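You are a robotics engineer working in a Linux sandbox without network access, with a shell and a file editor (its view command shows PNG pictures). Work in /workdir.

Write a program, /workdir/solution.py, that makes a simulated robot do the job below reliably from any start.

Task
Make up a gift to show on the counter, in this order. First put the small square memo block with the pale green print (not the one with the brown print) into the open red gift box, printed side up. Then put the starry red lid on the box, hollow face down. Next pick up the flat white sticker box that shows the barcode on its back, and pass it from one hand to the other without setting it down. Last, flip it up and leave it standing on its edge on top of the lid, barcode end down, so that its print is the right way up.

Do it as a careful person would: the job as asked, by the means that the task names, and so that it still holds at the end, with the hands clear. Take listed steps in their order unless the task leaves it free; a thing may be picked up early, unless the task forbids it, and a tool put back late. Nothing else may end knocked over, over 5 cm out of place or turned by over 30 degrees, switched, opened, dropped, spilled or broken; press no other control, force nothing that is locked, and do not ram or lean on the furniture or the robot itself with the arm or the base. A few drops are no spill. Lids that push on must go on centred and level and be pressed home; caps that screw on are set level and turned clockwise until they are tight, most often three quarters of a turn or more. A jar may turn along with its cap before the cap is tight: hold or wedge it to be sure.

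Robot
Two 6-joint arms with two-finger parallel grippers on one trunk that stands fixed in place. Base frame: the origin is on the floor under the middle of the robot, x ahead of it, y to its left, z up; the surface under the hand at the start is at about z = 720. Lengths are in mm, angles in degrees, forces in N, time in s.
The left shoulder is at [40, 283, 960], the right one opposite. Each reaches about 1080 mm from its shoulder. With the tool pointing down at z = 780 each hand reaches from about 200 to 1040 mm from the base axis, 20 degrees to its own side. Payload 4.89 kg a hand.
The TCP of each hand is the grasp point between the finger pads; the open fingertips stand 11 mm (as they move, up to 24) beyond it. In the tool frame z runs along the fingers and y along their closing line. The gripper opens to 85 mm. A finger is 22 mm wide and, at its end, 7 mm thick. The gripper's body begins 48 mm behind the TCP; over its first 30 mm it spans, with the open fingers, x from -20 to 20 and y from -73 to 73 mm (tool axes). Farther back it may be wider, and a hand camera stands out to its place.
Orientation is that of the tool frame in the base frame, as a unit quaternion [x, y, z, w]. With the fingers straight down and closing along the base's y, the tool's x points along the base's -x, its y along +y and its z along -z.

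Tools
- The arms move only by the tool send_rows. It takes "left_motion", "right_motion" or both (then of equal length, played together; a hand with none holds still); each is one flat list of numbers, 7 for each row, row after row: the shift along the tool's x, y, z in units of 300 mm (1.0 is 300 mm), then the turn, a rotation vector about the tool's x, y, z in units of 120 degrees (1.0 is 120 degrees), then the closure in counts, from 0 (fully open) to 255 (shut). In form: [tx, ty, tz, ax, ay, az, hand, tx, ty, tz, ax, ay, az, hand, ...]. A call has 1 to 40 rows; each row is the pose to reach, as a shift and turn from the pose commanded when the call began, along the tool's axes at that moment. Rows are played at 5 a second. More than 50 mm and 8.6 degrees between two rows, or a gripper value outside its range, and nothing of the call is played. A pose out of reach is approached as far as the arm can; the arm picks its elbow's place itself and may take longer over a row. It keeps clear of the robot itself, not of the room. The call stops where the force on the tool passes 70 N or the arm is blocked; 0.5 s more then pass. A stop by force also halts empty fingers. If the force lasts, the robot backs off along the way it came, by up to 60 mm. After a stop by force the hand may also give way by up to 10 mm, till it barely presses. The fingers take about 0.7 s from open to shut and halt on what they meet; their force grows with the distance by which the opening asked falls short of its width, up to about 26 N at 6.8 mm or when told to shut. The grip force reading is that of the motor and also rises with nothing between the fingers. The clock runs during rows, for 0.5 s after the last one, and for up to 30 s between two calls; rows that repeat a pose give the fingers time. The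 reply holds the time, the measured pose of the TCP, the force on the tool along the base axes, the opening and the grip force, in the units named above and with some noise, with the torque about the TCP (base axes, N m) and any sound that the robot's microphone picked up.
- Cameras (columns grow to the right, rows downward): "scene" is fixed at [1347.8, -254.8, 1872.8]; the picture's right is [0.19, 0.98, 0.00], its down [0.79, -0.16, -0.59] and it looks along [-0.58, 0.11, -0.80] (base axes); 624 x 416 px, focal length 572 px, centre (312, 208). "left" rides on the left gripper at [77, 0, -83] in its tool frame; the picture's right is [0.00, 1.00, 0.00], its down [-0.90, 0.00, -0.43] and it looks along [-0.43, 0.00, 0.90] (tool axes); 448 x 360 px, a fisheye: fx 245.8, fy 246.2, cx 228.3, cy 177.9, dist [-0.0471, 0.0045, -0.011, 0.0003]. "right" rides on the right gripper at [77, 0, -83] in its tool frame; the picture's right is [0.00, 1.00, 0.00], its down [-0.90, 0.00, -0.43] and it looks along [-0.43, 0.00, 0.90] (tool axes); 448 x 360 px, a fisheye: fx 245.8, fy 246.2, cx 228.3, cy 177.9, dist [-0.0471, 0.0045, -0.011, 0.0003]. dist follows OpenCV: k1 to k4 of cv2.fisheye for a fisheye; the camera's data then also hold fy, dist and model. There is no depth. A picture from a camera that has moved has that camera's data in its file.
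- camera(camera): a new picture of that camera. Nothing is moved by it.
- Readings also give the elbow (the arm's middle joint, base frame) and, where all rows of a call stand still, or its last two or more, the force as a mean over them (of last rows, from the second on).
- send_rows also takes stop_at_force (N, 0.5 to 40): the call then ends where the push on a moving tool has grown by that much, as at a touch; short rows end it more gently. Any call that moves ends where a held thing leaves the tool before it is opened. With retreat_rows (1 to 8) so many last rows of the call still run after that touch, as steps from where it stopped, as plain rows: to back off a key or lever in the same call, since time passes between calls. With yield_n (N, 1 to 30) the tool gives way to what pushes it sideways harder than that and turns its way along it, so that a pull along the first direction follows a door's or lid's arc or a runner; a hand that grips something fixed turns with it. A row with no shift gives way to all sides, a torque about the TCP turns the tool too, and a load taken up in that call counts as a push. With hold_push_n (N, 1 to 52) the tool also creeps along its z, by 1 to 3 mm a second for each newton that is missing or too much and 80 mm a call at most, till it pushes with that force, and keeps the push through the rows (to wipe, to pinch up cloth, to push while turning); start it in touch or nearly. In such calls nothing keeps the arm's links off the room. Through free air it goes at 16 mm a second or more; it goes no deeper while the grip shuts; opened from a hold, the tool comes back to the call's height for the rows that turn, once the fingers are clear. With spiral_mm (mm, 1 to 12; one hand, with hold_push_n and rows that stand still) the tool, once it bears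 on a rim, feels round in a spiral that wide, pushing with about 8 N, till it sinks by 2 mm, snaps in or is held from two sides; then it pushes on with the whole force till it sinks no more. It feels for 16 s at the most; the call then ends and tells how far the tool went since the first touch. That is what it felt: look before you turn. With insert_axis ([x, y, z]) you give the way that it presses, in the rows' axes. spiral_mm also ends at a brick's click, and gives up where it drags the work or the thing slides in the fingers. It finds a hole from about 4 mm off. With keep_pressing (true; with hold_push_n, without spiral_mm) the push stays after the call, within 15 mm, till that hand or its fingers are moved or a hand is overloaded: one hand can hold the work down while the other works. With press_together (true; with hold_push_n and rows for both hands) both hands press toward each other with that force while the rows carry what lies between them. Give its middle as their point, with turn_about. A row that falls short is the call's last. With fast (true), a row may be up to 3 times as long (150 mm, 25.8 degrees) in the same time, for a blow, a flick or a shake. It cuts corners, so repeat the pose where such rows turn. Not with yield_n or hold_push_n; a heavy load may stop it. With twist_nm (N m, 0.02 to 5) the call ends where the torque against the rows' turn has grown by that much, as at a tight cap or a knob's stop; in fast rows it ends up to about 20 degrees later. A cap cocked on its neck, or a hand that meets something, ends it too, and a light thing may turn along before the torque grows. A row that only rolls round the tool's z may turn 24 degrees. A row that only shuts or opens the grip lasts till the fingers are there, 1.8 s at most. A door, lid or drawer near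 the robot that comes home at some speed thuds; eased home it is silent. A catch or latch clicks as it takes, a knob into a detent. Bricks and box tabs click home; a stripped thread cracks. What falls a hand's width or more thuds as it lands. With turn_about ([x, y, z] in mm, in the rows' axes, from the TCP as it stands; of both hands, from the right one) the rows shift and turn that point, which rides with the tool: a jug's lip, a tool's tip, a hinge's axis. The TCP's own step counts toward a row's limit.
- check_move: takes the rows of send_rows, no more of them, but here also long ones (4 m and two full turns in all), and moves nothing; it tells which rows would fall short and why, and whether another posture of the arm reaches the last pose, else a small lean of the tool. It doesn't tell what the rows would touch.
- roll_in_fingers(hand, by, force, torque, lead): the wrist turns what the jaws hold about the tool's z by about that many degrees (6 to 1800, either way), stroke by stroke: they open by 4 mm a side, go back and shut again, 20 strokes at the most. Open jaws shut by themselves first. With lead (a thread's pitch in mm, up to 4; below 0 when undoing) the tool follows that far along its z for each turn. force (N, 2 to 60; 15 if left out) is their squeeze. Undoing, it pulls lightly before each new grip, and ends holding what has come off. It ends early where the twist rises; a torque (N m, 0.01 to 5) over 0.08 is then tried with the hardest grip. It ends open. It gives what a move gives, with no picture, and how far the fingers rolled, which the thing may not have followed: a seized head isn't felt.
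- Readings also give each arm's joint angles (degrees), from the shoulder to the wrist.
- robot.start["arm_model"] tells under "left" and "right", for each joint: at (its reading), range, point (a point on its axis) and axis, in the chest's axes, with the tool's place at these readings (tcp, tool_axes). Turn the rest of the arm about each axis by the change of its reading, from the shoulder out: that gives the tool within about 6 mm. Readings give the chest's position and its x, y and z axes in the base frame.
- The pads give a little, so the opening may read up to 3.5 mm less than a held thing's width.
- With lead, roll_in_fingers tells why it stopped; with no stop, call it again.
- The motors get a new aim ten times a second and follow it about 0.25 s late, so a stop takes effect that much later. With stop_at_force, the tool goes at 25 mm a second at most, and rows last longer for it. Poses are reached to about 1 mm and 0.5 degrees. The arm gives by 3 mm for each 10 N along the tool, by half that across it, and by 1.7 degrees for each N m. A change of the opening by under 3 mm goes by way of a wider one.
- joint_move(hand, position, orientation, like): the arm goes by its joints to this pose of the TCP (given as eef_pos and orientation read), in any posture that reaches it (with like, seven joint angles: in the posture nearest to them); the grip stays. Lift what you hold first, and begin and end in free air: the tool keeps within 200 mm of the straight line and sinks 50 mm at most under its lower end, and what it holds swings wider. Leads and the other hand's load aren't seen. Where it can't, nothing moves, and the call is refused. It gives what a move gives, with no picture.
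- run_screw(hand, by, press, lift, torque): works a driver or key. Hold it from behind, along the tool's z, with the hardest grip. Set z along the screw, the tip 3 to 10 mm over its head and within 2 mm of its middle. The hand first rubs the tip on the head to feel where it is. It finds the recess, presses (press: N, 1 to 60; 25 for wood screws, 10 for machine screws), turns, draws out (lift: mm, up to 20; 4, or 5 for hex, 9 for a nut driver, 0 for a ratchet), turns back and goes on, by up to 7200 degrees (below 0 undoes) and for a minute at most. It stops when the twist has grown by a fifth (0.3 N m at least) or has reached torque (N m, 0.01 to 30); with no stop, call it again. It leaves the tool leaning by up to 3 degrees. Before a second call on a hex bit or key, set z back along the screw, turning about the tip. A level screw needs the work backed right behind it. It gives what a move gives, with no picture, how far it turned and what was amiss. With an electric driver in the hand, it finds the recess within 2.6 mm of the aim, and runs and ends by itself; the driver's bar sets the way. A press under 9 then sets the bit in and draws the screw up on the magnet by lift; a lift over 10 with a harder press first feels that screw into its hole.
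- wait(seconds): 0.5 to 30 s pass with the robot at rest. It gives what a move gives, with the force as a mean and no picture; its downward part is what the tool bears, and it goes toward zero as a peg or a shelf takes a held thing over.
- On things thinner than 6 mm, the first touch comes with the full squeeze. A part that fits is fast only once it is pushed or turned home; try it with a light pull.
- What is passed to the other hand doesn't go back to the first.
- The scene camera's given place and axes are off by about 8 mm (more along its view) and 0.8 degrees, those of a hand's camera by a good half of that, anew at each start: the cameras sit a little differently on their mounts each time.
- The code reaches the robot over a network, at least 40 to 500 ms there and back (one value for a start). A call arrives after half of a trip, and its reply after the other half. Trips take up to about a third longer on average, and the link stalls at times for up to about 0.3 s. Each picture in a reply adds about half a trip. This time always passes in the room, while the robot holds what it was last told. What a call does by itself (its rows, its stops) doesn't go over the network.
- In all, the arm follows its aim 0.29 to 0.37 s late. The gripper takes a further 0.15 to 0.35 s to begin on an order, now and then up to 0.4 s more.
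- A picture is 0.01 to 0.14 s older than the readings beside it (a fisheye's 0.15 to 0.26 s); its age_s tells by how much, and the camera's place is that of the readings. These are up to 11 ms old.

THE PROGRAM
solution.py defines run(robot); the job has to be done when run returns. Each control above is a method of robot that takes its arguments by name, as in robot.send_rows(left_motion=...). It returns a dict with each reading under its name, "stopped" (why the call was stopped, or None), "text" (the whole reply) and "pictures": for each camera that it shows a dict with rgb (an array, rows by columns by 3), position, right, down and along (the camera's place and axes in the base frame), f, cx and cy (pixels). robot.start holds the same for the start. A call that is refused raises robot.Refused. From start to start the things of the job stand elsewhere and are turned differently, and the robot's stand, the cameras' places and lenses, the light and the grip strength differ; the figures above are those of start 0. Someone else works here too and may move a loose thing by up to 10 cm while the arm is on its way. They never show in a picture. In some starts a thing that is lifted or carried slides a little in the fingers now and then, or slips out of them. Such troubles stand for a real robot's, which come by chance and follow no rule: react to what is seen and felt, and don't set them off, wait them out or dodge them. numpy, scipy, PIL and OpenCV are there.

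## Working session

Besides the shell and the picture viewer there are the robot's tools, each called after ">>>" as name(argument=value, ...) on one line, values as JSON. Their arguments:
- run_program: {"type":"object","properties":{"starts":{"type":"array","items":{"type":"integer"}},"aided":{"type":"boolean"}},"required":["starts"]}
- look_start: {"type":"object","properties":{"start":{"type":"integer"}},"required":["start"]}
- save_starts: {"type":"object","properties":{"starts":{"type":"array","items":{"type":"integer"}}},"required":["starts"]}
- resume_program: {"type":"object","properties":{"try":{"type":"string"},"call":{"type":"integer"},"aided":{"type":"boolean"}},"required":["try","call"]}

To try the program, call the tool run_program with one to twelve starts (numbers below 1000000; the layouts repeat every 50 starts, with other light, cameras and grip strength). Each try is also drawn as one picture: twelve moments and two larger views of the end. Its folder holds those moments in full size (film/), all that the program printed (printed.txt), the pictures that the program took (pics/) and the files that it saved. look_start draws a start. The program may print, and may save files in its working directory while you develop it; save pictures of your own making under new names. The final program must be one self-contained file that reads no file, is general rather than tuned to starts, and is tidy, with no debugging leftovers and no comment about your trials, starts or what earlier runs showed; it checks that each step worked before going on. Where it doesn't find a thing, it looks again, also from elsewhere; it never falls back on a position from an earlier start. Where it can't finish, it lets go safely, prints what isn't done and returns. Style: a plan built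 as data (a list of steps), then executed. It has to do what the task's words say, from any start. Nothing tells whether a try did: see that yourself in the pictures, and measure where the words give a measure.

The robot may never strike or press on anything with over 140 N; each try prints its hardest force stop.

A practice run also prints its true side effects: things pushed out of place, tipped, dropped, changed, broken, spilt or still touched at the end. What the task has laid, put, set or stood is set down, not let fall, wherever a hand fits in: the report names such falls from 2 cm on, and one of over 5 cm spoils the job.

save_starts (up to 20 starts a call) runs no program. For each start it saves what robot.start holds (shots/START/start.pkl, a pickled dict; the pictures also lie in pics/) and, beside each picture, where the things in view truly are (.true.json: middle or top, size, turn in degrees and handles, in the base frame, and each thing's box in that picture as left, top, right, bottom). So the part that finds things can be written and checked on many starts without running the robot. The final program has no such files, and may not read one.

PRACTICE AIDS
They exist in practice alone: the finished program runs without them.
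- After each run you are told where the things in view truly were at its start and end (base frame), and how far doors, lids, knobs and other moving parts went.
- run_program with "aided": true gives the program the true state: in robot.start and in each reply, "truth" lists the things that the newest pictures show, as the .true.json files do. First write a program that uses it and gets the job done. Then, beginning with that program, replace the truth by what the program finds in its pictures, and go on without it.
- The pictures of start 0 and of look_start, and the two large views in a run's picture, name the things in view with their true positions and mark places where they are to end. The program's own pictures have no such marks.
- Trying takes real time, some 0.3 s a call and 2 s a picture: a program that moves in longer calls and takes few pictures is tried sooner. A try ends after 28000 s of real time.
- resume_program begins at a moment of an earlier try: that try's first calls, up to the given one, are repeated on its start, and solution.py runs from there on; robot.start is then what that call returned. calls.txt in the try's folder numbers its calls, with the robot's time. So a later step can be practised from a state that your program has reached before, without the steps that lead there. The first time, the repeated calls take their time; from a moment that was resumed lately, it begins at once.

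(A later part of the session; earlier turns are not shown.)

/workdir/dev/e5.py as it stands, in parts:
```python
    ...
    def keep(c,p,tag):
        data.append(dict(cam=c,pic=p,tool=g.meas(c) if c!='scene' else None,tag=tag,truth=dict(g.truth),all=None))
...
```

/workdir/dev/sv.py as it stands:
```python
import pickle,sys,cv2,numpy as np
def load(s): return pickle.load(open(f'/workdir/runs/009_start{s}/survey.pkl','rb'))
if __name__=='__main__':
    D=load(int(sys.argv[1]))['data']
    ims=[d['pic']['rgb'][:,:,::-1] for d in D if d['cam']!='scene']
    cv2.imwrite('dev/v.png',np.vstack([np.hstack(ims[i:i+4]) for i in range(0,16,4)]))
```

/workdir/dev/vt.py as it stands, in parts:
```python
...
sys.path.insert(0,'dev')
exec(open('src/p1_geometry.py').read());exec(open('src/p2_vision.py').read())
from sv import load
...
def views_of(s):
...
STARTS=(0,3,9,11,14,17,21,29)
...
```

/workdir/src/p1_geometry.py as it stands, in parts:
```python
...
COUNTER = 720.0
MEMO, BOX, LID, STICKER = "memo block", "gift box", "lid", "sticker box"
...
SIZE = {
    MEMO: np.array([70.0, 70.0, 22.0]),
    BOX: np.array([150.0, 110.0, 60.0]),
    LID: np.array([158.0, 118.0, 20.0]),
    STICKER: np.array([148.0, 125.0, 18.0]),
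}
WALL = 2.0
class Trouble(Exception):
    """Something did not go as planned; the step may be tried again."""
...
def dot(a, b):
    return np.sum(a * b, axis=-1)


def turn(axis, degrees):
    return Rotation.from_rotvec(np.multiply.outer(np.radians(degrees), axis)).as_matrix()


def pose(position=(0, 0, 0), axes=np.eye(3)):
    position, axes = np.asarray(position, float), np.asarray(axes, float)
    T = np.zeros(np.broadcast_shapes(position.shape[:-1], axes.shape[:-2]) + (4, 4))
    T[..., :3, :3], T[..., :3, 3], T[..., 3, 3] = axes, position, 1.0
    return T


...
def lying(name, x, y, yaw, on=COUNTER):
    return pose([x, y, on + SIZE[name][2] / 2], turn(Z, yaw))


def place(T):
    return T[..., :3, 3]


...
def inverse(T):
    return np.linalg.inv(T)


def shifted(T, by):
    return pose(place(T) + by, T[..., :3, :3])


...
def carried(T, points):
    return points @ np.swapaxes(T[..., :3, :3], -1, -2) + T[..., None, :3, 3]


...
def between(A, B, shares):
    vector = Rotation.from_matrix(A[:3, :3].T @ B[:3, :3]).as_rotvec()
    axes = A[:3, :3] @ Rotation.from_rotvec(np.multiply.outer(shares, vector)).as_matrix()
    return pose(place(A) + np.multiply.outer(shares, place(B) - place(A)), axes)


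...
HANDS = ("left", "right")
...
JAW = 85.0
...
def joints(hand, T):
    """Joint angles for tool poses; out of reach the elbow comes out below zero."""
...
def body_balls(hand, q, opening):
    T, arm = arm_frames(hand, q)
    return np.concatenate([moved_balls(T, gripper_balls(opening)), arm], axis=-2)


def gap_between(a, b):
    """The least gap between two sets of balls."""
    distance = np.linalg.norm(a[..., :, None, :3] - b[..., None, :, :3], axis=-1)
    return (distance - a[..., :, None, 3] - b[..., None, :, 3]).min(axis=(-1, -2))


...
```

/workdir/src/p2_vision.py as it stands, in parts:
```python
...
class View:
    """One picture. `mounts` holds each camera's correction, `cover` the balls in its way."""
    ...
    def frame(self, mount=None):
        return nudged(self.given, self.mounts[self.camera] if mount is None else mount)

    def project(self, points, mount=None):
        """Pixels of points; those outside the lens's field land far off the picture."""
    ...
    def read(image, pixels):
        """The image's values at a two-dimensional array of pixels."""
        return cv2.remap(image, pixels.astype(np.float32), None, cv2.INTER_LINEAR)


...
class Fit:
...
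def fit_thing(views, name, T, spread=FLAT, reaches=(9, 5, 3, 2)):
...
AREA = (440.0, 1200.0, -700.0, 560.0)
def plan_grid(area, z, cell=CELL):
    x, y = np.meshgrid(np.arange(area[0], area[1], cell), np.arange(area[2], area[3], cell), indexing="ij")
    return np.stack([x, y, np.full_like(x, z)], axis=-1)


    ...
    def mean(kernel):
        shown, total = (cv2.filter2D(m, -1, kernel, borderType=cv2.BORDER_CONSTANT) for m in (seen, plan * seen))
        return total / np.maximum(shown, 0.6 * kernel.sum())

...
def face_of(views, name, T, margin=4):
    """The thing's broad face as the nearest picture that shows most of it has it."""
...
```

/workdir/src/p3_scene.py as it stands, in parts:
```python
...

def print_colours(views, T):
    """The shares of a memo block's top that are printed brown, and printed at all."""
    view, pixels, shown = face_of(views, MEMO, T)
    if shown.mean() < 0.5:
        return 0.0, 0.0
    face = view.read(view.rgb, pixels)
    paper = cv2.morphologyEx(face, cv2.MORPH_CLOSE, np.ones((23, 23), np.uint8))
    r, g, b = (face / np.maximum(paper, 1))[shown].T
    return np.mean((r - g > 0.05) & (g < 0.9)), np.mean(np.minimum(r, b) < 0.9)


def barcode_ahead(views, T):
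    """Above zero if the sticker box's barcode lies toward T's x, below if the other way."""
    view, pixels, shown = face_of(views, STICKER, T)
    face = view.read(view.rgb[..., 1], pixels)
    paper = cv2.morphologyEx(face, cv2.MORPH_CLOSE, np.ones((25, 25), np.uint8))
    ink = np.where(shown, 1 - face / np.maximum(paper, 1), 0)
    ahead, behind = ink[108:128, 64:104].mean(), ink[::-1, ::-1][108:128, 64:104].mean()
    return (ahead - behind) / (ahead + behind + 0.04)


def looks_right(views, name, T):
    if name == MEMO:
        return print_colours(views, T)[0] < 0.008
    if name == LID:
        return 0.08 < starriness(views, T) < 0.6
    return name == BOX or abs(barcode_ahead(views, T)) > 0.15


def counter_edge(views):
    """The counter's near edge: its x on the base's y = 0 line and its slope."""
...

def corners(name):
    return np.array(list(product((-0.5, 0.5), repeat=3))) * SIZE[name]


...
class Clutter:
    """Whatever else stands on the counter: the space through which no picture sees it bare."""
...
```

View /workdir/dev/v.png

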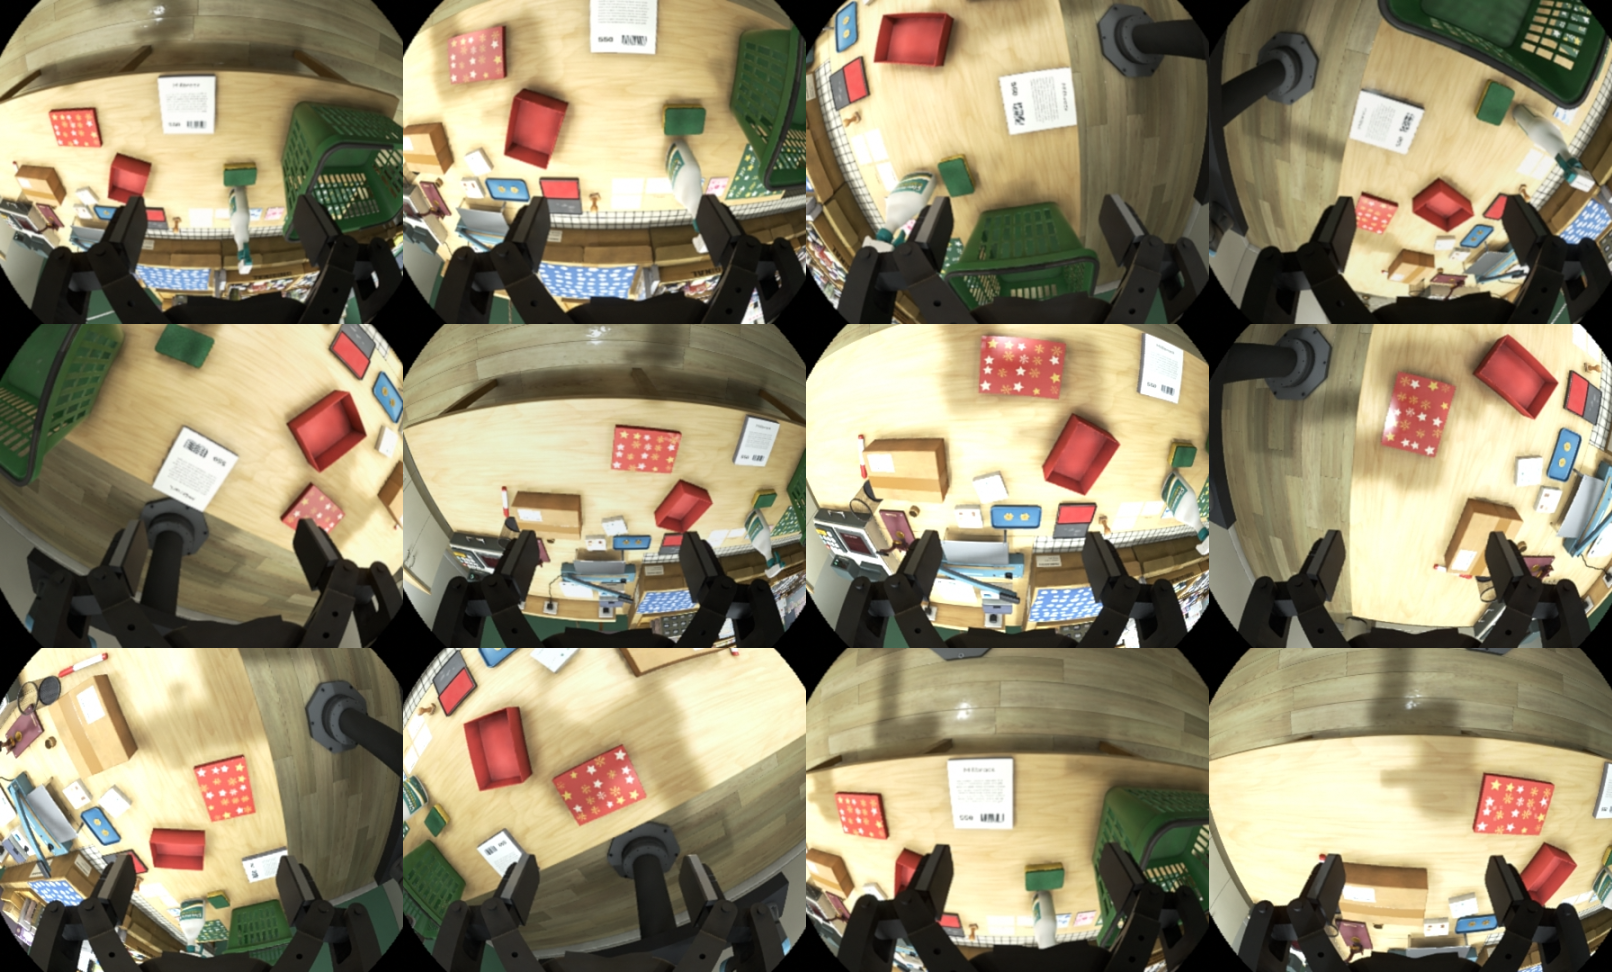

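```bash
cd /workdir; cat > dev/vt5.py <<'EOF'
exec(open('dev/vt.py').read().split("if __name__")[0]);exec(open('src/p3_scene.py').read())
cache=pickle.load(open('dev/cal.pkl','rb'));tiles=[];masks=[]
LO,HI=float(sys.argv[1]),float(sys.argv[2])
def open_ground(view, things, edge):
    r, g, b = np.moveaxis(view.rgb, -1, 0)
    shade = 1000*np.log(cv2.GaussianBlur(view.rgb, (0, 0), 0.8) + 30)
    dx,dy=(np.int16(cv2.Sobel(shade,-1,*o)/8) for o in ((1,0),(0,1)))
    lines=cv2.dilate(cv2.Canny(dx,dy,LO,HI,L2gradient=True),np.ones((3,3),np.uint8))
    tan=(r > 0.9 * g) & (b < 0.96 * g) & (g > 40) & (view.redness < 0.12) & (view.clear > 0)
    wood = cv2.morphologyEx((tan&(lines==0)).astype(np.uint8), cv2.MORPH_OPEN, np.ones((3, 3), np.uint8))
    _, labels = cv2.connectedComponents(wood, connectivity=4)
    grid=plan_grid(AREA, COUNTER, 8.0)
    cells = view.read(labels.astype(np.float32), np.round(view.project(grid)))
    areas = np.bincount(cells.astype(int).ravel(), minlength=labels.max() + 1) * 64.0
    bare = ((areas > 180.0**2)[labels] & (labels > 0)).astype(np.uint8)
    bare=cv2.dilate(bare, np.ones((5, 5), np.uint8))
    floor=np.zeros_like(bare)
    g2=carried(edge,plan_grid((-500,10,-900,900),0,3.0)); px=np.round(view.project(g2)).astype(int).reshape(-1,2)
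    ok=(px>=0).all(1)&(px[:,0]<bare.shape[1])&(px[:,1]<bare.shape[0]);floor[px[ok,1],px[ok,0]]=1
    floor=cv2.dilate(floor,np.ones((5,5),np.uint8))&tan
    bare|=floor
    ground = np.where(bare > 0, COUNTER, 9999).astype(np.float32)
    for name, T in things.items():
        rim = carried(T, corners(name) * [1.06, 1.06, 1.0])
        rim = (rim[:, None] + rim[None]).reshape(-1, 3) / 2
        mask = cv2.fillConvexPoly(np.zeros_like(bare), cv2.convexHull(view.project(rim).astype(np.int32)), 1)
        inside = (mask > 0) & (view.clear > 0)
        ground[inside] = np.minimum(ground[inside], rim[:, 2].max())
    return cv2.morphologyEx(ground,cv2.MORPH_OPEN,np.ones((5,5),np.uint8))
og=open_ground
for s in STARTS:
    V,truth=views_of(s);V[0].mounts.update(cache[s][0]);things=cache[s][1];o=np.array(truth[STICKER]['centre'][:2])-[641,230]
    H=[v for v in V if v.tag.startswith(('survey','start','after'))]
    t=time.time();E=counter_edge([v for v in H if v.camera!='scene']);open_ground=lambda v,t:og(v,t,E);C=Clutter(H,things,E)
    h=(C.full*(np.arange(C.full.shape[2])+1)).max(-1)
    im=cv2.applyColorMap((np.sqrt(h/43)*255).astype(np.uint8),cv2.COLORMAP_JET);im[h==0]=255;im=cv2.resize(im,None,fx=2.5,fy=2.5,interpolation=0)
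    def rect(T,size,col):
        p=carried(T,np.array([[1,1,0],[1,-1,0],[-1,-1,0],[-1,1,0]])*np.array(size)/2);cv2.polylines(im,[np.int32(((p[:,:2]-C.origin[:2])/7+.5)*2.5)[:,::-1].copy()],True,col,1)
    for n,T in things.items(): rect(T,SIZE[n],(0,0,0))
    for c,sz,y in (((910,-370),(200,140,0),-93),((965,375),(111,58,0),0),((730,665),(430,300,0),90),((855,370),(60,90,0),0)): rect(pose([*(o+c),0],turn(Z,y)),sz,(255,0,255))
    tiles.append(im)
    if s in (14,21):
        for v in (V[5],V[6],V[9],V[10]):
            m=v.rgb[:,:,::-1].copy();m[open_ground(v,things)>9000]*=.35;masks.append(cv2.resize(m.astype(np.uint8),(450,300)))
cv2.imwrite('dev/v.png',np.vstack([np.hstack(tiles[i:i+4]) for i in (0,4)]+[np.hstack(masks[i:i+4]) for i in (0,4)]))
EOF
time python dev/vt5.py 22 60
```

```text
real	0m23.050s
user	0m22.471s
sys	0m0.903s
```

View /workdir/dev/v.png

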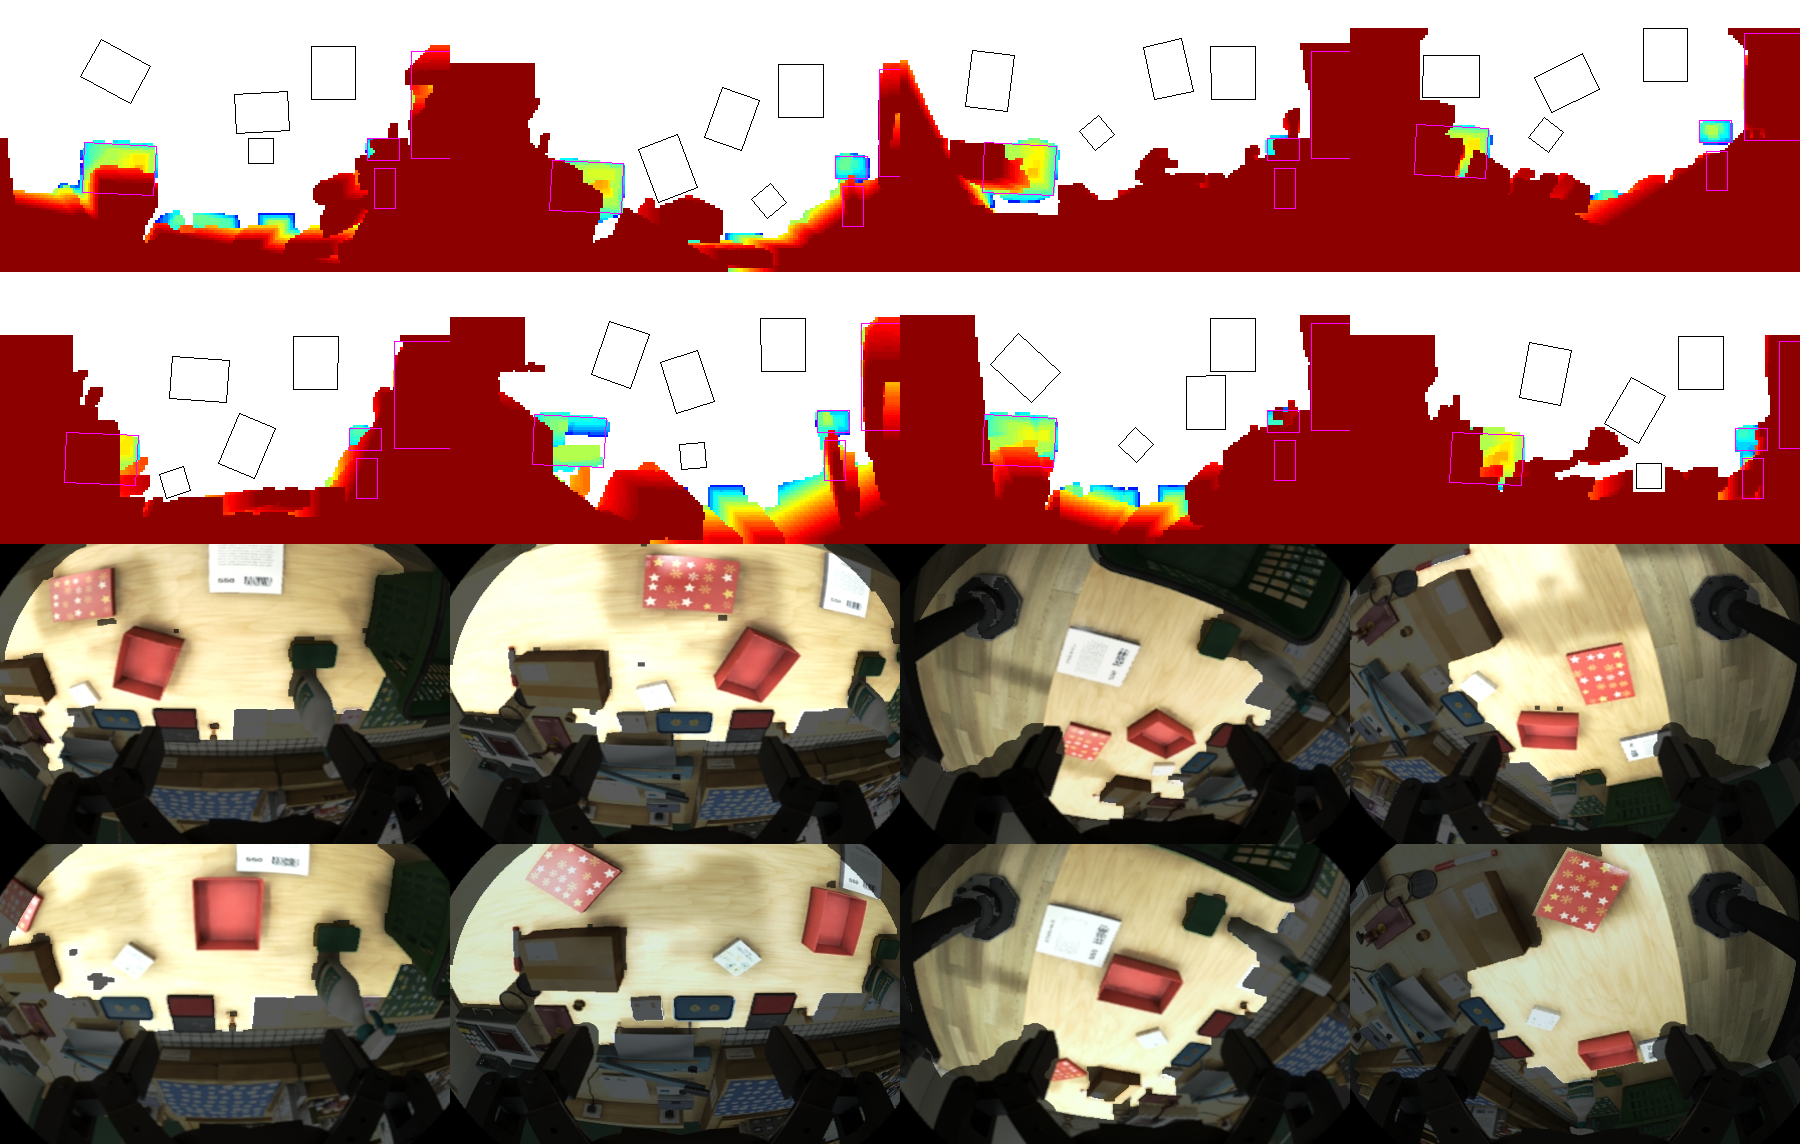

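```bash
cd /workdir; python - <<'EOF'
s=open('dev/vt5.py').read()
s=s.replace("og=open_ground\n",'''og=open_ground
class Clutter:
    VOXEL=7.0;HEIGHT=300.
    def __init__(self, views, things, edge):
        levels = np.arange(COUNTER + 10, COUNTER + self.HEIGHT, self.VOXEL)
        grounds = [open_ground(view, things) for view in views]
        full=[]
        for k,z in enumerate(levels):
            grid = plan_grid(AREA, z, self.VOXEL)
            px=[view.project(grid).astype(np.float32) for view in views]
            free = sum(cv2.remap(g, p, None, cv2.INTER_NEAREST,borderValue=9999) <= z for p, g in zip(px, grounds))
            seen = sum(v.read(v.clear,p) for p,v in zip(px,views))
            layer = (free < np.maximum(0.5,float(sys.argv[3])*seen))
            if k==0:
                layer &= (dot(grid - place(edge), edge[:3, 0]) > 0)&(seen>0.5)
                for name, T in things.items():
                    flat = np.abs(carried(inverse(T), grid)[..., :2])
                    layer &= ~(flat < SIZE[name][:2] / 2 + 6).all(axis=-1)
                layer=ndimage.binary_opening(layer,np.ones((3,3)))
                away=ndimage.distance_transform_edt(~layer)*self.VOXEL
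            full.append(layer&(away<=0.2*(z-COUNTER)))
        full=np.stack(full,-1)
        labels, _ = ndimage.label(full)
        self.full = np.isin(labels, labels[..., 0]) & full
        self.origin = np.array([AREA[0], AREA[2], levels[0]])
''').replace("if s in (14,21):\n        for v in (V[5],V[6],V[9],V[10]):","if s in (17,):\n        for v in (V[0],V[2],V[4],V[6],V[8],V[10],V[12],V[13]):")
open('dev/vt5.py','w').write(s)
EOF
time python dev/vt5.py 20 50 0.3
```

```text
real	0m20.257s
user	0m20.304s
sys	0m0.531s
```

View /workdir/dev/v.png

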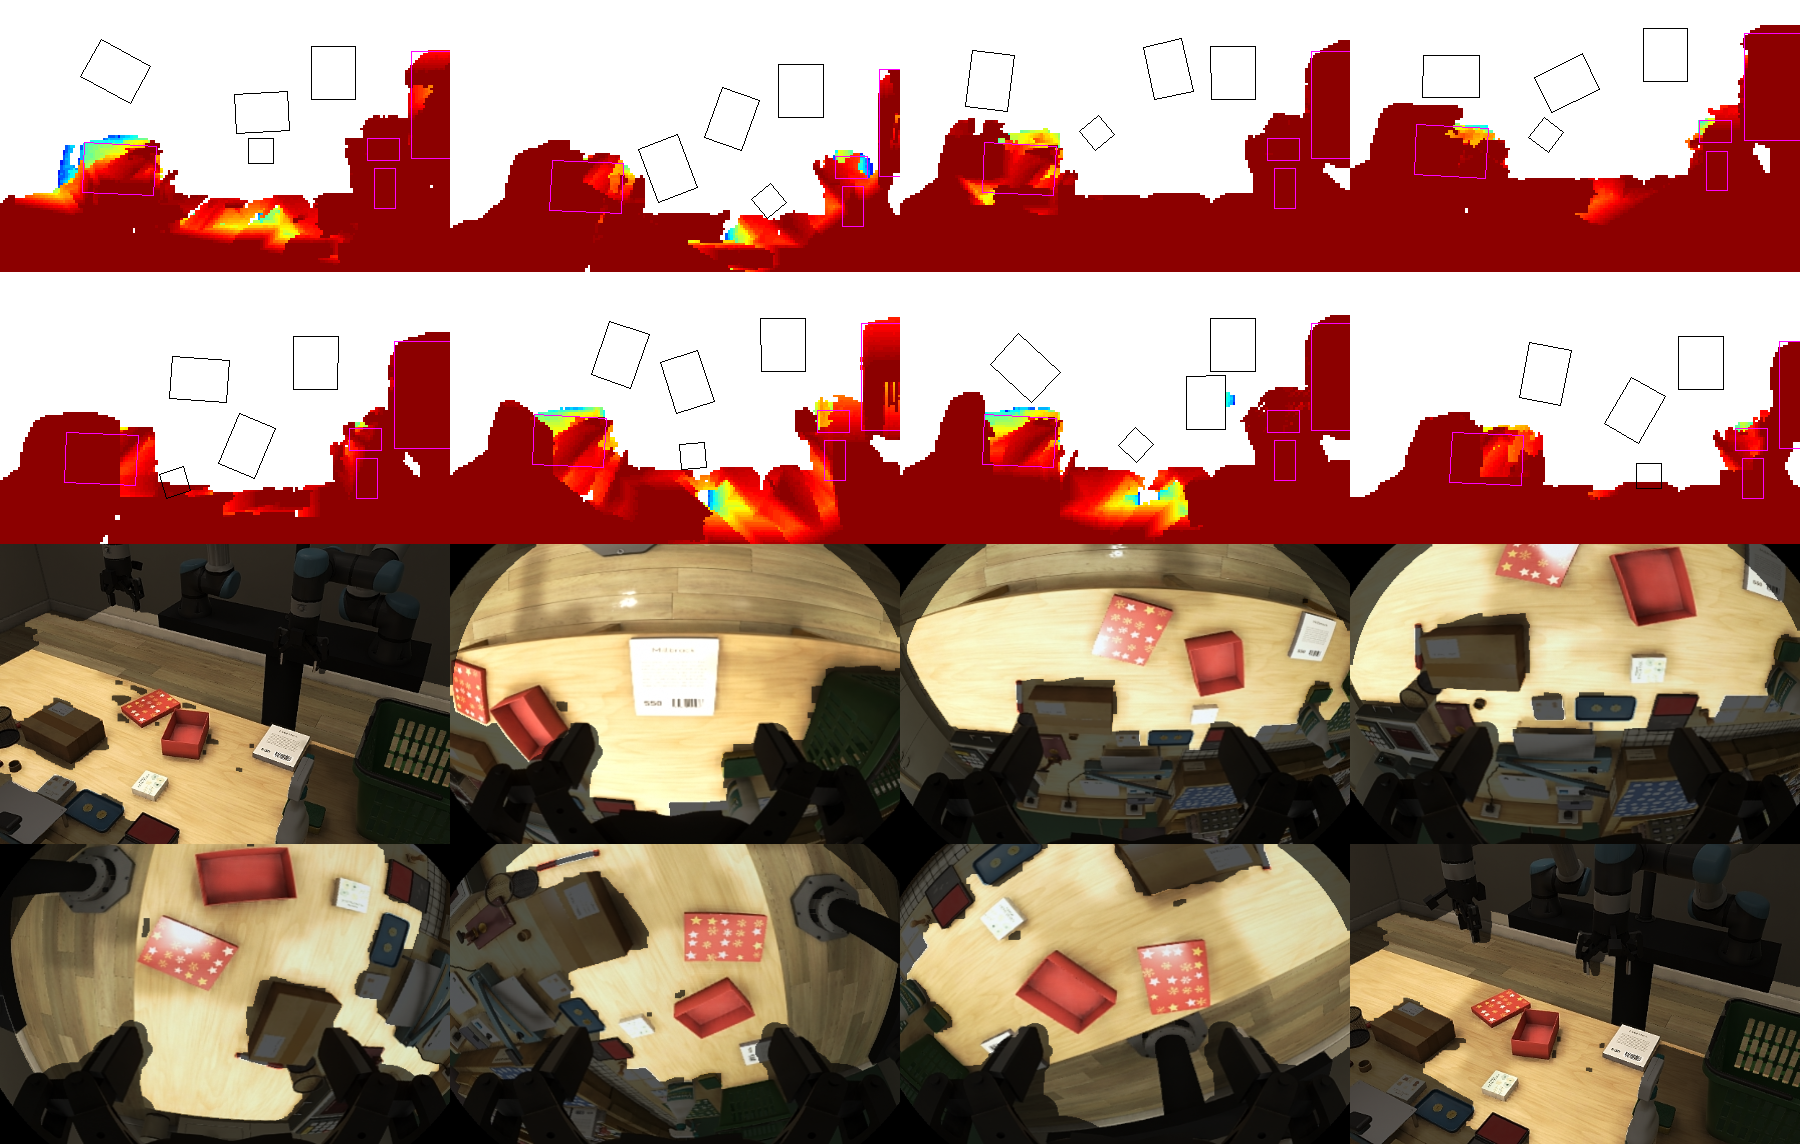

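```bash
cd /workdir; python - <<'EOF'
s=open('dev/vt5.py').read()
s=s.replace("layer = (free < np.maximum(0.5,float(sys.argv[3])*seen))","layer = free < (np.maximum(0.5,0.25*seen) if k==0 else 1)")
s=s.replace("if s in (17,):","if s in (14,):")
open('dev/vt5.py','w').write(s)
EOF
time python dev/vt5.py 20 50 0.3
```

```text
real	0m20.599s
user	0m20.631s
sys	0m0.568s
```

View /workdir/dev/v.png

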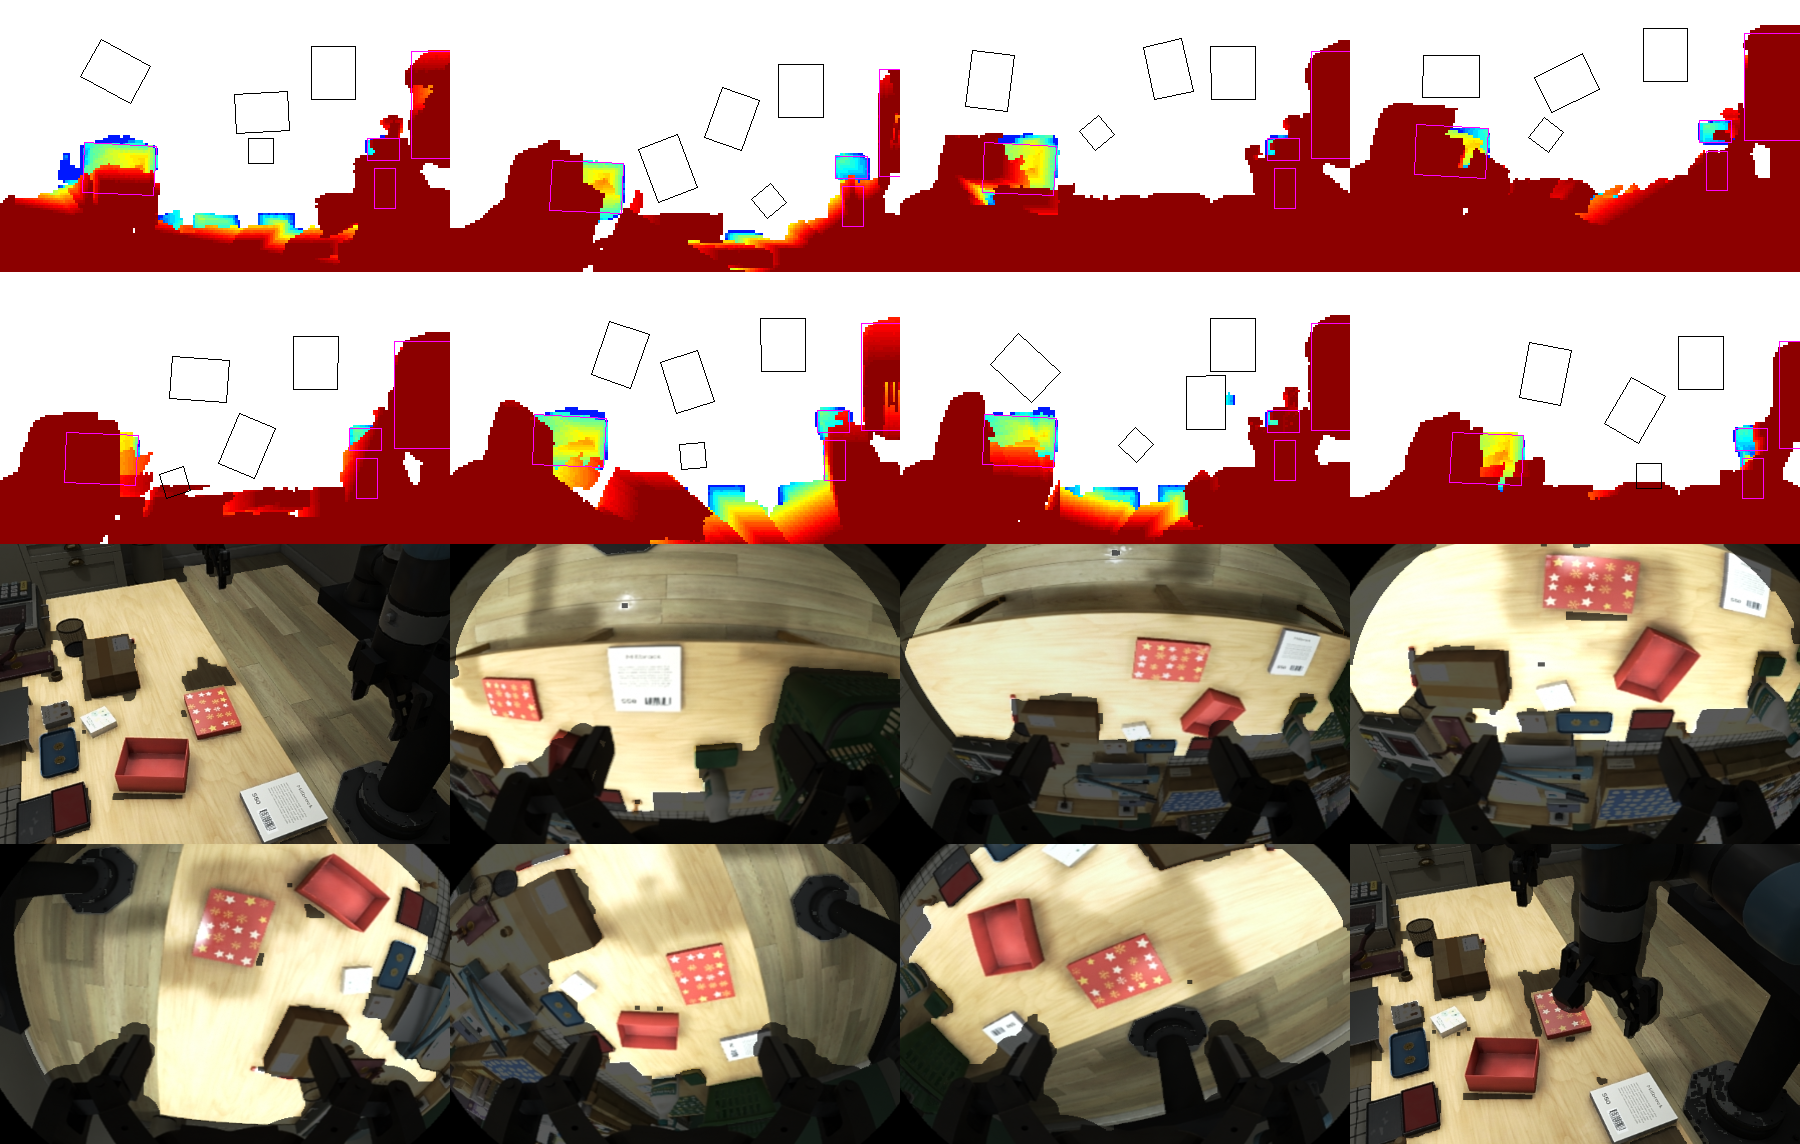

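```bash
cd /workdir; python - <<'EOF'
s=open('src/p1_geometry.py').read()
s=s[:s.index('def gap_between')]+'''def room_between(a, b):
    """The least gap between two sets of balls, in units of the gap that they should keep."""
    p, q = a[..., :3], b[..., :3]
    squares = dot(p, p)[..., :, None] + dot(q, q)[..., None, :] - 2 * p @ np.swapaxes(q, -1, -2)
    radii = a[..., :, None, 3] + b[..., None, :, 3]
    return ((np.sqrt(np.abs(squares)) - radii) / (4 + radii / 4)).min(axis=(-1, -2))


def distance_to_block(points, T, size):
    beyond = np.abs((points - place(T)) @ T[:3, :3]) - np.asarray(size) / 2
    return np.linalg.norm(np.maximum(beyond, 0), axis=-1) + np.minimum(beyond.max(axis=-1), 0)


def distance_to_thing(points, name, T):
    outside = distance_to_block(points, T, SIZE[name])
    if name != BOX:
        return outside
    hollow = distance_to_block(points, shifted(T, Z * (WALL + 100)), SIZE[BOX] + [-2 * WALL, -2 * WALL, 200])
    return np.maximum(outside, -hollow)
'''
open('src/p1_geometry.py','w').write(s)

s=open('src/p3_scene.py').read()
s=s[:s.index('def corners(name)')]+'''# ------------------------------------------------------------------------- the clutter


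def spread_by(mask, pixels):
    return cv2.dilate(mask.astype(np.uint8), np.ones((pixels, pixels), np.uint8)) > 0


def open_ground(view, things, edge):
    """For each pixel, the height down to which its ray is known to be free."""
    r, g, b = np.moveaxis(view.rgb, -1, 0)
    wooden = (r > 0.9 * g) & (b < 0.96 * g) & (g > 40) & (view.redness < 0.12) & (view.clear > 0)
    shade = 125 * np.log(cv2.GaussianBlur(view.rgb, (0, 0), 0.8) + 30)
    slopes = [np.int16(cv2.Sobel(shade, -1, *order)) for order in ((1, 0), (0, 1))]
    smooth = wooden & ~spread_by(cv2.Canny(*slopes, 20, 50, L2gradient=True), 3)
    patches, count = ndimage.label(ndimage.binary_opening(smooth, np.ones((3, 3))))
    cells = view.read(patches.astype(np.float32), np.round(view.project(plan_grid(AREA, COUNTER, 8.0))))
    areas = np.bincount(cells.astype(int).ravel(), minlength=count + 1) * 8.0**2
    bare = spread_by((areas > 180.0**2)[patches] & (patches > 0), 5)

    floor = np.zeros(np.add(bare.shape, 2), bool)
    pixels = np.round(view.project(carried(edge, plan_grid((-500, 10, -900, 900), 0, 3.0)))).astype(int)
    floor[tuple(np.clip(pixels[..., ::-1] + 1, 0, np.add(bare.shape, 1)).T)] = True
    bare |= spread_by(floor[1:-1, 1:-1], 5) & wooden

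    ground = np.where(bare, COUNTER, np.inf).astype(np.float32)
    for name, T in things.items():
        rim = carried(T, np.array(list(product((-0.53, 0, 0.53), repeat=3))) * SIZE[name])
        mask = cv2.fillConvexPoly(np.zeros_like(view.clear), cv2.convexHull(np.int32(view.project(rim))), 1)
        inside = mask * view.clear > 0
        ground[inside] = np.minimum(ground[inside], rim[:, 2].max())
    return cv2.morphologyEx(ground, cv2.MORPH_OPEN, np.ones((5, 5), np.uint8))


class Clutter:
    """Whatever else stands on the counter: the space through which no picture sees it bare."""

    VOXEL = 7.0
    HEIGHT = 290.0
    OVERHANG = 0.2

    def __init__(self, views, things, edge):
        grounds = [open_ground(view, things, edge) for view in views]

        def free_rays(grid):
            return sum(cv2.remap(ground, np.float32(view.project(grid)), None, cv2.INTER_NEAREST,
                                 borderValue=np.inf) <= grid[..., 2] for view, ground in zip(views, grounds))

        base = plan_grid(AREA, COUNTER + 10, self.VOXEL)
        rays = sum(view.read(view.clear, view.project(base)) for view in views)
        feet = (free_rays(base) < 0.25 * rays) & (carried(inverse(edge), base)[..., 0] > 0)
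        for name, T in things.items():
            feet &= (np.abs(carried(inverse(T), base)[..., :2]) > SIZE[name][:2] / 2 + 8).any(axis=-1)
        feet = ndimage.binary_opening(feet, np.ones((3, 3)))
        aside = ndimage.distance_transform_edt(~feet) * self.VOXEL
        layers = [feet] + [(free_rays(base + Z * rise) == 0) & (aside <= self.OVERHANG * rise)
                           for rise in np.arange(self.VOXEL, self.HEIGHT, self.VOXEL)]
        full = np.stack(layers + [np.zeros_like(feet)] * 12, axis=-1)
        labels, _ = ndimage.label(full)
        full &= np.isin(labels, labels[..., 0])
        self.origin = base[0, 0]
        self.field = self.VOXEL * np.float32(np.where(
            full, 0.5 - ndimage.distance_transform_edt(full), ndimage.distance_transform_edt(~full) - 0.5))

    def distance(self, points):
        index = (points - self.origin) / self.VOXEL
        inside = np.clip(index, 0, np.array(self.field.shape) - 1)
        distance = ndimage.map_coordinates(self.field, np.moveaxis(inside, -1, 0), order=1)
        return np.where(distance > 0, np.hypot(distance, self.VOXEL * np.linalg.norm(index - inside, axis=-1)), distance)
'''
open('src/p3_scene.py','w').write(s)
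EOF
cat > src/p4_arms.py <<'EOF'


# ------------------------------------------------------------------------------ motion

CAMERAS = (*HANDS, "scene")
MOST_ROWS = 40
FINE = np.linspace(0, 1, 200)


def paced(paths, mm, degrees):
    """Rows along finely sampled paths, at most `mm` and `degrees` apart, easing in and out."""
    strides = []
    for path in paths.values():
        turns = Rotation.from_matrix(np.swapaxes(path[:-1, :3, :3], 1, 2) @ path[1:, :3, :3]).magnitude()
        strides += [np.linalg.norm(np.diff(place(path), axis=0), axis=1) / mm, np.degrees(turns) / degrees]
    progress = np.concatenate([[0], np.cumsum(np.max(strides, axis=0) + 1e-9)])
    rows = np.arange(1, int(progress[-1]) + 4)
    reached = np.cumsum(np.minimum(np.minimum(rows, rows[::-1]), 3))
    picks = np.searchsorted(progress, progress[-1] * reached / reached[-1]).clip(0, len(progress) - 1)
    return {hand: path[picks] for hand, path in paths.items()}


class Arms:
    """The robot's arms and cameras, driven in the base frame."""

    def __init__(self, robot):
        self.robot, self.reading = robot, robot.start
        self.asked = dict.fromkeys(HANDS, JAW)
        self.mounts = {camera: np.zeros(6) for camera in CAMERAS}

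    def tool(self, hand):
        axes = Rotation.from_quat(self.reading[f"{hand}_orientation"]).as_matrix()
        return pose(self.reading[f"{hand}_eef_pos"], axes)

    def opening(self, hand):
        return float(np.clip(self.reading[f"{hand}_gripper_width"], 0, JAW))

    def force(self, hand):
        return np.array(self.reading.get(f"{hand}_mean force", self.reading[f"{hand}_contact_force"]))

    def balls(self, hand):
        return body_balls(hand, joints(hand, self.tool(hand)), self.opening(hand))

    def play(self, paths, **options):
        """Plays rows of tool poses. Tells whether they ended at the touch that was asked for."""
        bases = {hand: self.tool(hand) for hand in paths}
        for first in range(0, len(next(iter(paths.values()))), MOST_ROWS):
            motions = {}
            for hand, path in paths.items():
                part = path[first:first + MOST_ROWS]
                steps = inverse(bases[hand]) @ part
                turns = Rotation.from_matrix(steps[:, :3, :3]).as_rotvec(degrees=True)
                closure = np.full(len(part), round(3 * (JAW - self.asked[hand])))
                motions[f"{hand}_motion"] = np.column_stack([place(steps) / 300, turns / 120, closure]).ravel().tolist()
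                bases[hand] = part[-1]
            self.reading = self.robot.send_rows(**motions, **options)
            if self.reading["stopped"]:
                if "stop_at_force" in options and "grown" in self.reading["stopped"]:
                    return True
                raise Trouble(self.reading["stopped"])
        return False

    def move(self, goals, mm=40.0, degrees=7.5, **options):
        """Moves in straight lines, `mm` a row at most."""
        paths = {hand: between(self.tool(hand), goal, FINE) for hand, goal in goals.items()}
        return self.play(paced(paths, mm, degrees), **options)

    def stay(self, hands, rows, **options):
        self.play({hand: np.repeat(self.tool(hand)[None], rows, axis=0) for hand in hands}, **options)

    def grip(self, hand, opening):
        self.asked[hand] = opening
        self.stay([hand], 1)

    def look(self, cameras, cover=()):
        """New pictures; `cover` is what else but the arms may be in the way."""
        self.reading = self.robot.wait(seconds=0.5)
        cover = np.concatenate([self.balls(hand) for hand in HANDS] + list(cover))
        return [View(camera, self.robot.camera(camera=camera)["pictures"][camera], self.mounts, cover)
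                for camera in cameras]
EOF
grep -h -i "stop" runs/00[5-8]*/printed.txt | sort | uniq | head; cat runs/008_start24/calls.txt | head -20
```

```text
STOP stopped in row 12 (left hand): the force on the tool passed its limit at 78 N (the readings are from after the stop) (hand on the other arm); the commanded pose is now the measured one
STOP stopped in row 12 (right hand): the force on the tool changed by as much as was asked; the commanded pose now lies on the row's line, as far along as the tool got
STOP stopped in row 13 (right hand): the force on the tool changed by as much as was asked; the commanded pose now lies on the row's line, as far along as the tool got
STOP stopped in row 14 (right hand): the force on the tool changed by as much as was asked; the commanded pose now lies on the row's line, as far along as the tool got
STOP stopped in row 3 (left hand): the force on the tool changed by as much as was asked; the commanded pose now lies on the row's line, as far along as the tool got
STOP stopped in row 4 (right hand): the force on the tool changed by as much as was asked; the commanded pose now lies on the row's line, as far along as the tool got
STOP stopped in row 8 (right hand): the force on the tool changed by as much as was asked; the commanded pose now lies on the row's line, as far along as the tool got
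STOP stopped in row 9 (right hand): the force on the tool changed by as much as was asked; the commanded pose now lies on the row's line, as far along as the tool got
touch 0 24.0 18.9 [680.1, -349.5, 744.1] F [0.0, 0.0, 0.1] None M [0.0, 0.01, 0.02] 0.0 stopped in row 12 (right hand): the force on the tool changed by as much as was asked; the commanded pose now lies on the row's line, as far along as the tool got
touch 110.4 [750.6, 25.4, 921.8] F [-0.7, -1.3, 0.1] None M [0.01, -0.02, 0.02] 17.5 30.1 [22.0, 39.1, 0.0, 86.5, 160.7, 85.0, -6.6] stopped in row 9 (right hand): the force on the tool changed
1 1.8 s send_rows
2 2.9 s send_rows
3 4.5 s send_rows
4 7.0 s send_rows
5 8.2 s send_rows
6 8.3 s camera
7 12.2 s send_rows
8 14.0 s send_rows
9 15.6 s send_rows
10 17.9 s send_rows
11 22.4 s send_rows
12 27.9 s send_rows
13 33.3 s send_rows
14 38.7 s send_rows
15 38.8 s camera
16 40.5 s send_rows
17 41.6 s send_rows
18 43.2 s send_rows
19 45.0 s send_rows
20 47.0 s send_rows
```

```bash
cd /workdir; cat > dev/vt6.py <<'EOF'
exec(open('dev/vt.py').read().split("if __name__")[0]);exec(open('src/p3_scene.py').read())
cache=pickle.load(open('dev/cal.pkl','rb'));rows=[]
for s in STARTS:
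    V,truth=views_of(s);V[0].mounts.update(cache[s][0]);things=cache[s][1];o=np.array(truth[STICKER]['centre'][:2])-[641,230]
    H=[v for v in V if v.tag.startswith(('survey','start','after'))]
    brown=fit_thing(H,MEMO,lying(MEMO,*(o+[1078,-230]),-86)).pose
    r=[]
    for vs,T in ((H,things[MEMO]),([V[-4]],things[MEMO]),([V[0]],things[MEMO]),(H,brown),([V[0]],brown)):
        v,p,sh=face_of(vs,MEMO,T);r.append(cv2.resize(v.read(v.rgb,p),None,fx=3,fy=3)[...,::-1])
    rows.append(np.vstack(r))
cv2.imwrite('dev/v.png',np.hstack(rows))
EOF
python dev/vt6.py
```

```text
[ WARN:0@8.140] global loadsave.cpp:1063 imwrite_ Unsupported depth image for selected encoder is fallbacked to CV_8U.
```

View /workdir/dev/v.png

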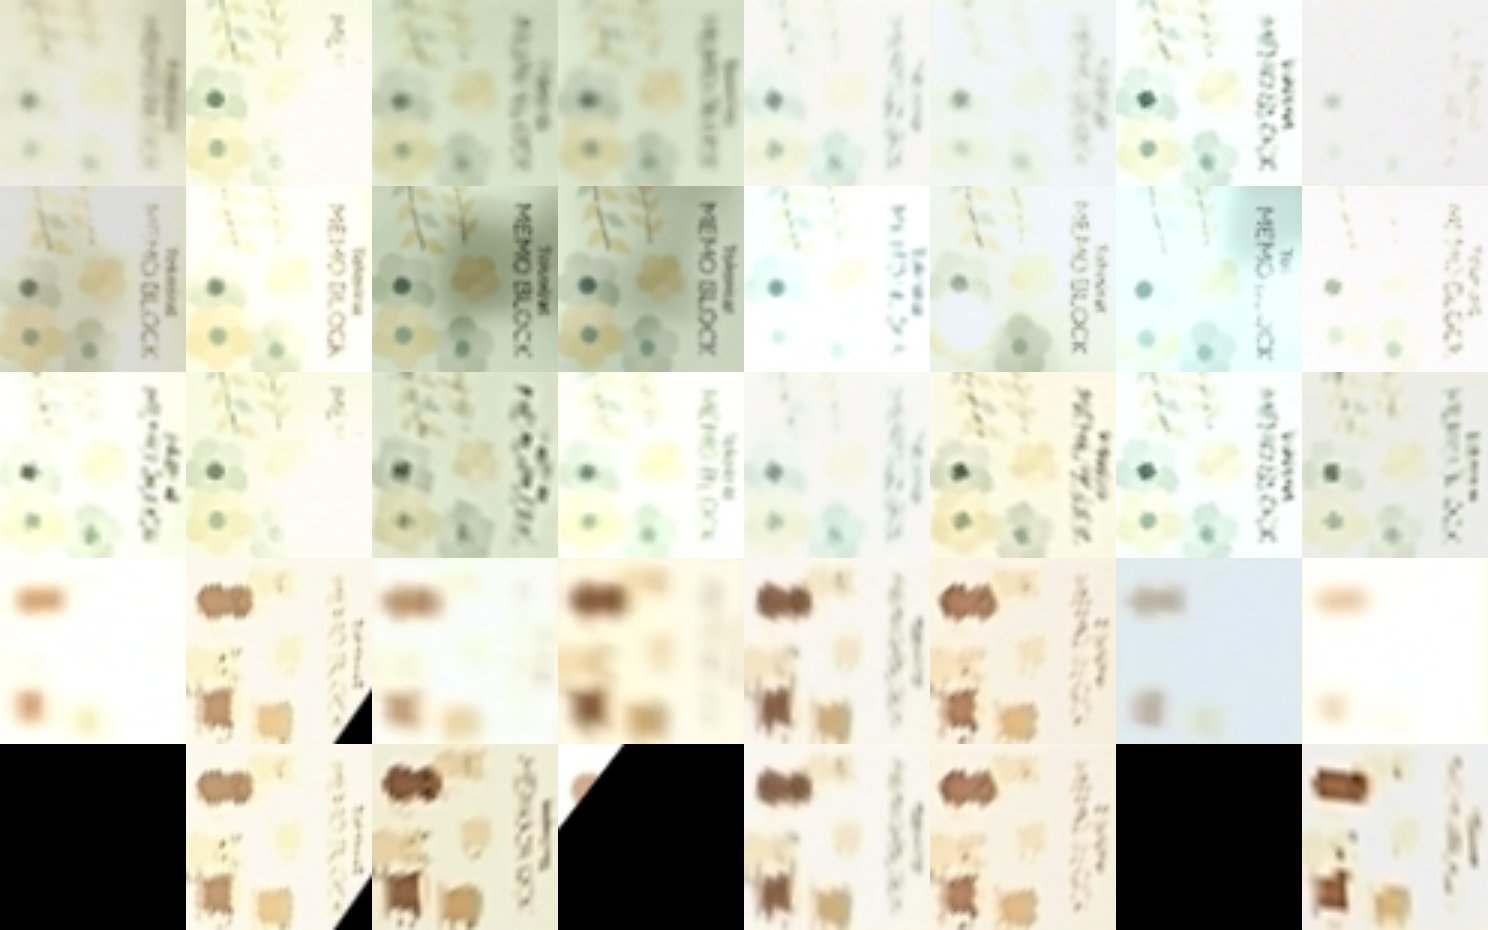

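```bash
cd /workdir; python - <<'EOF'
s=open('src/p3_scene.py').read()
a=s.index('def print_colours');b=s.index('def barcode_ahead')
s=s[:a]+'''def darkest_ink(views, T):
    """How dark the darkest print on a memo block's top is, and how far toward brown."""
    view, pixels, shown = face_of(views, MEMO, T, margin=5)
    if shown.mean() < 0.7:
        return 0.0, 0.0
    face = view.read(view.rgb, pixels)
    paper = cv2.morphologyEx(face, cv2.MORPH_CLOSE, np.ones((23, 23), np.uint8))
    tones = (face / np.maximum(paper, 1))[shown]
    r, g, _ = tones[np.argsort(tones[:, :2].sum(axis=1))[:40]].mean(axis=0)
    return 1 - g, (r - g) / (1.02 - g)


'''+s[b:]
s=s.replace('''        return print_colours(views, T)[0] < 0.008
''','''        darkness, brownness = darkest_ink(views, T)
        return darkness > 0.04 and brownness < 0.15
''')
open('src/p3_scene.py','w').write(s)
s=open('dev/vt6.py').read()
s=s.replace("v,p,sh=face_of","print(np.round(darkest_ink(vs,T),2),end=' ');v,p,sh=face_of").replace("    rows.append","    print();rows.append")
open('dev/vt6.py','w').write(s)
EOF
python dev/vt6.py 2>&1 | grep -v WARN
```

```text
[ 0.23 -0.05] [ 0.33 -0.09] [ 0.43 -0.06] [0.32 0.47] [0. 0.] 
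[ 0.34 -0.15] [ 0.32 -0.13] [ 0.34 -0.15] [0.44 0.25] [0.44 0.25] 
[ 0.33 -0.1 ] [ 0.49 -0.06] [ 0.52 -0.05] [0.41 0.32] [0.68 0.17] 
[ 0.34 -0.1 ] [ 0.42 -0.14] [ 0.29 -0.23] [0.61 0.23] [0. 0.] 
[ 0.27 -0.21] [ 0.27 -0.29] [ 0.27 -0.21] [0.62 0.18] [0.62 0.18] 
[ 0.21 -0.11] [ 0.3 -0.1] [ 0.48 -0.04] [0.54 0.23] [0.54 0.23] 
[ 0.44 -0.17] [ 0.3 -0.2] [ 0.44 -0.17] [0.24 0.28] [0. 0.] 
[ 0.09 -0.11] [ 0.22 -0.09] [ 0.4  -0.06] [0.17 0.52] [0.68 0.2 ] 
```

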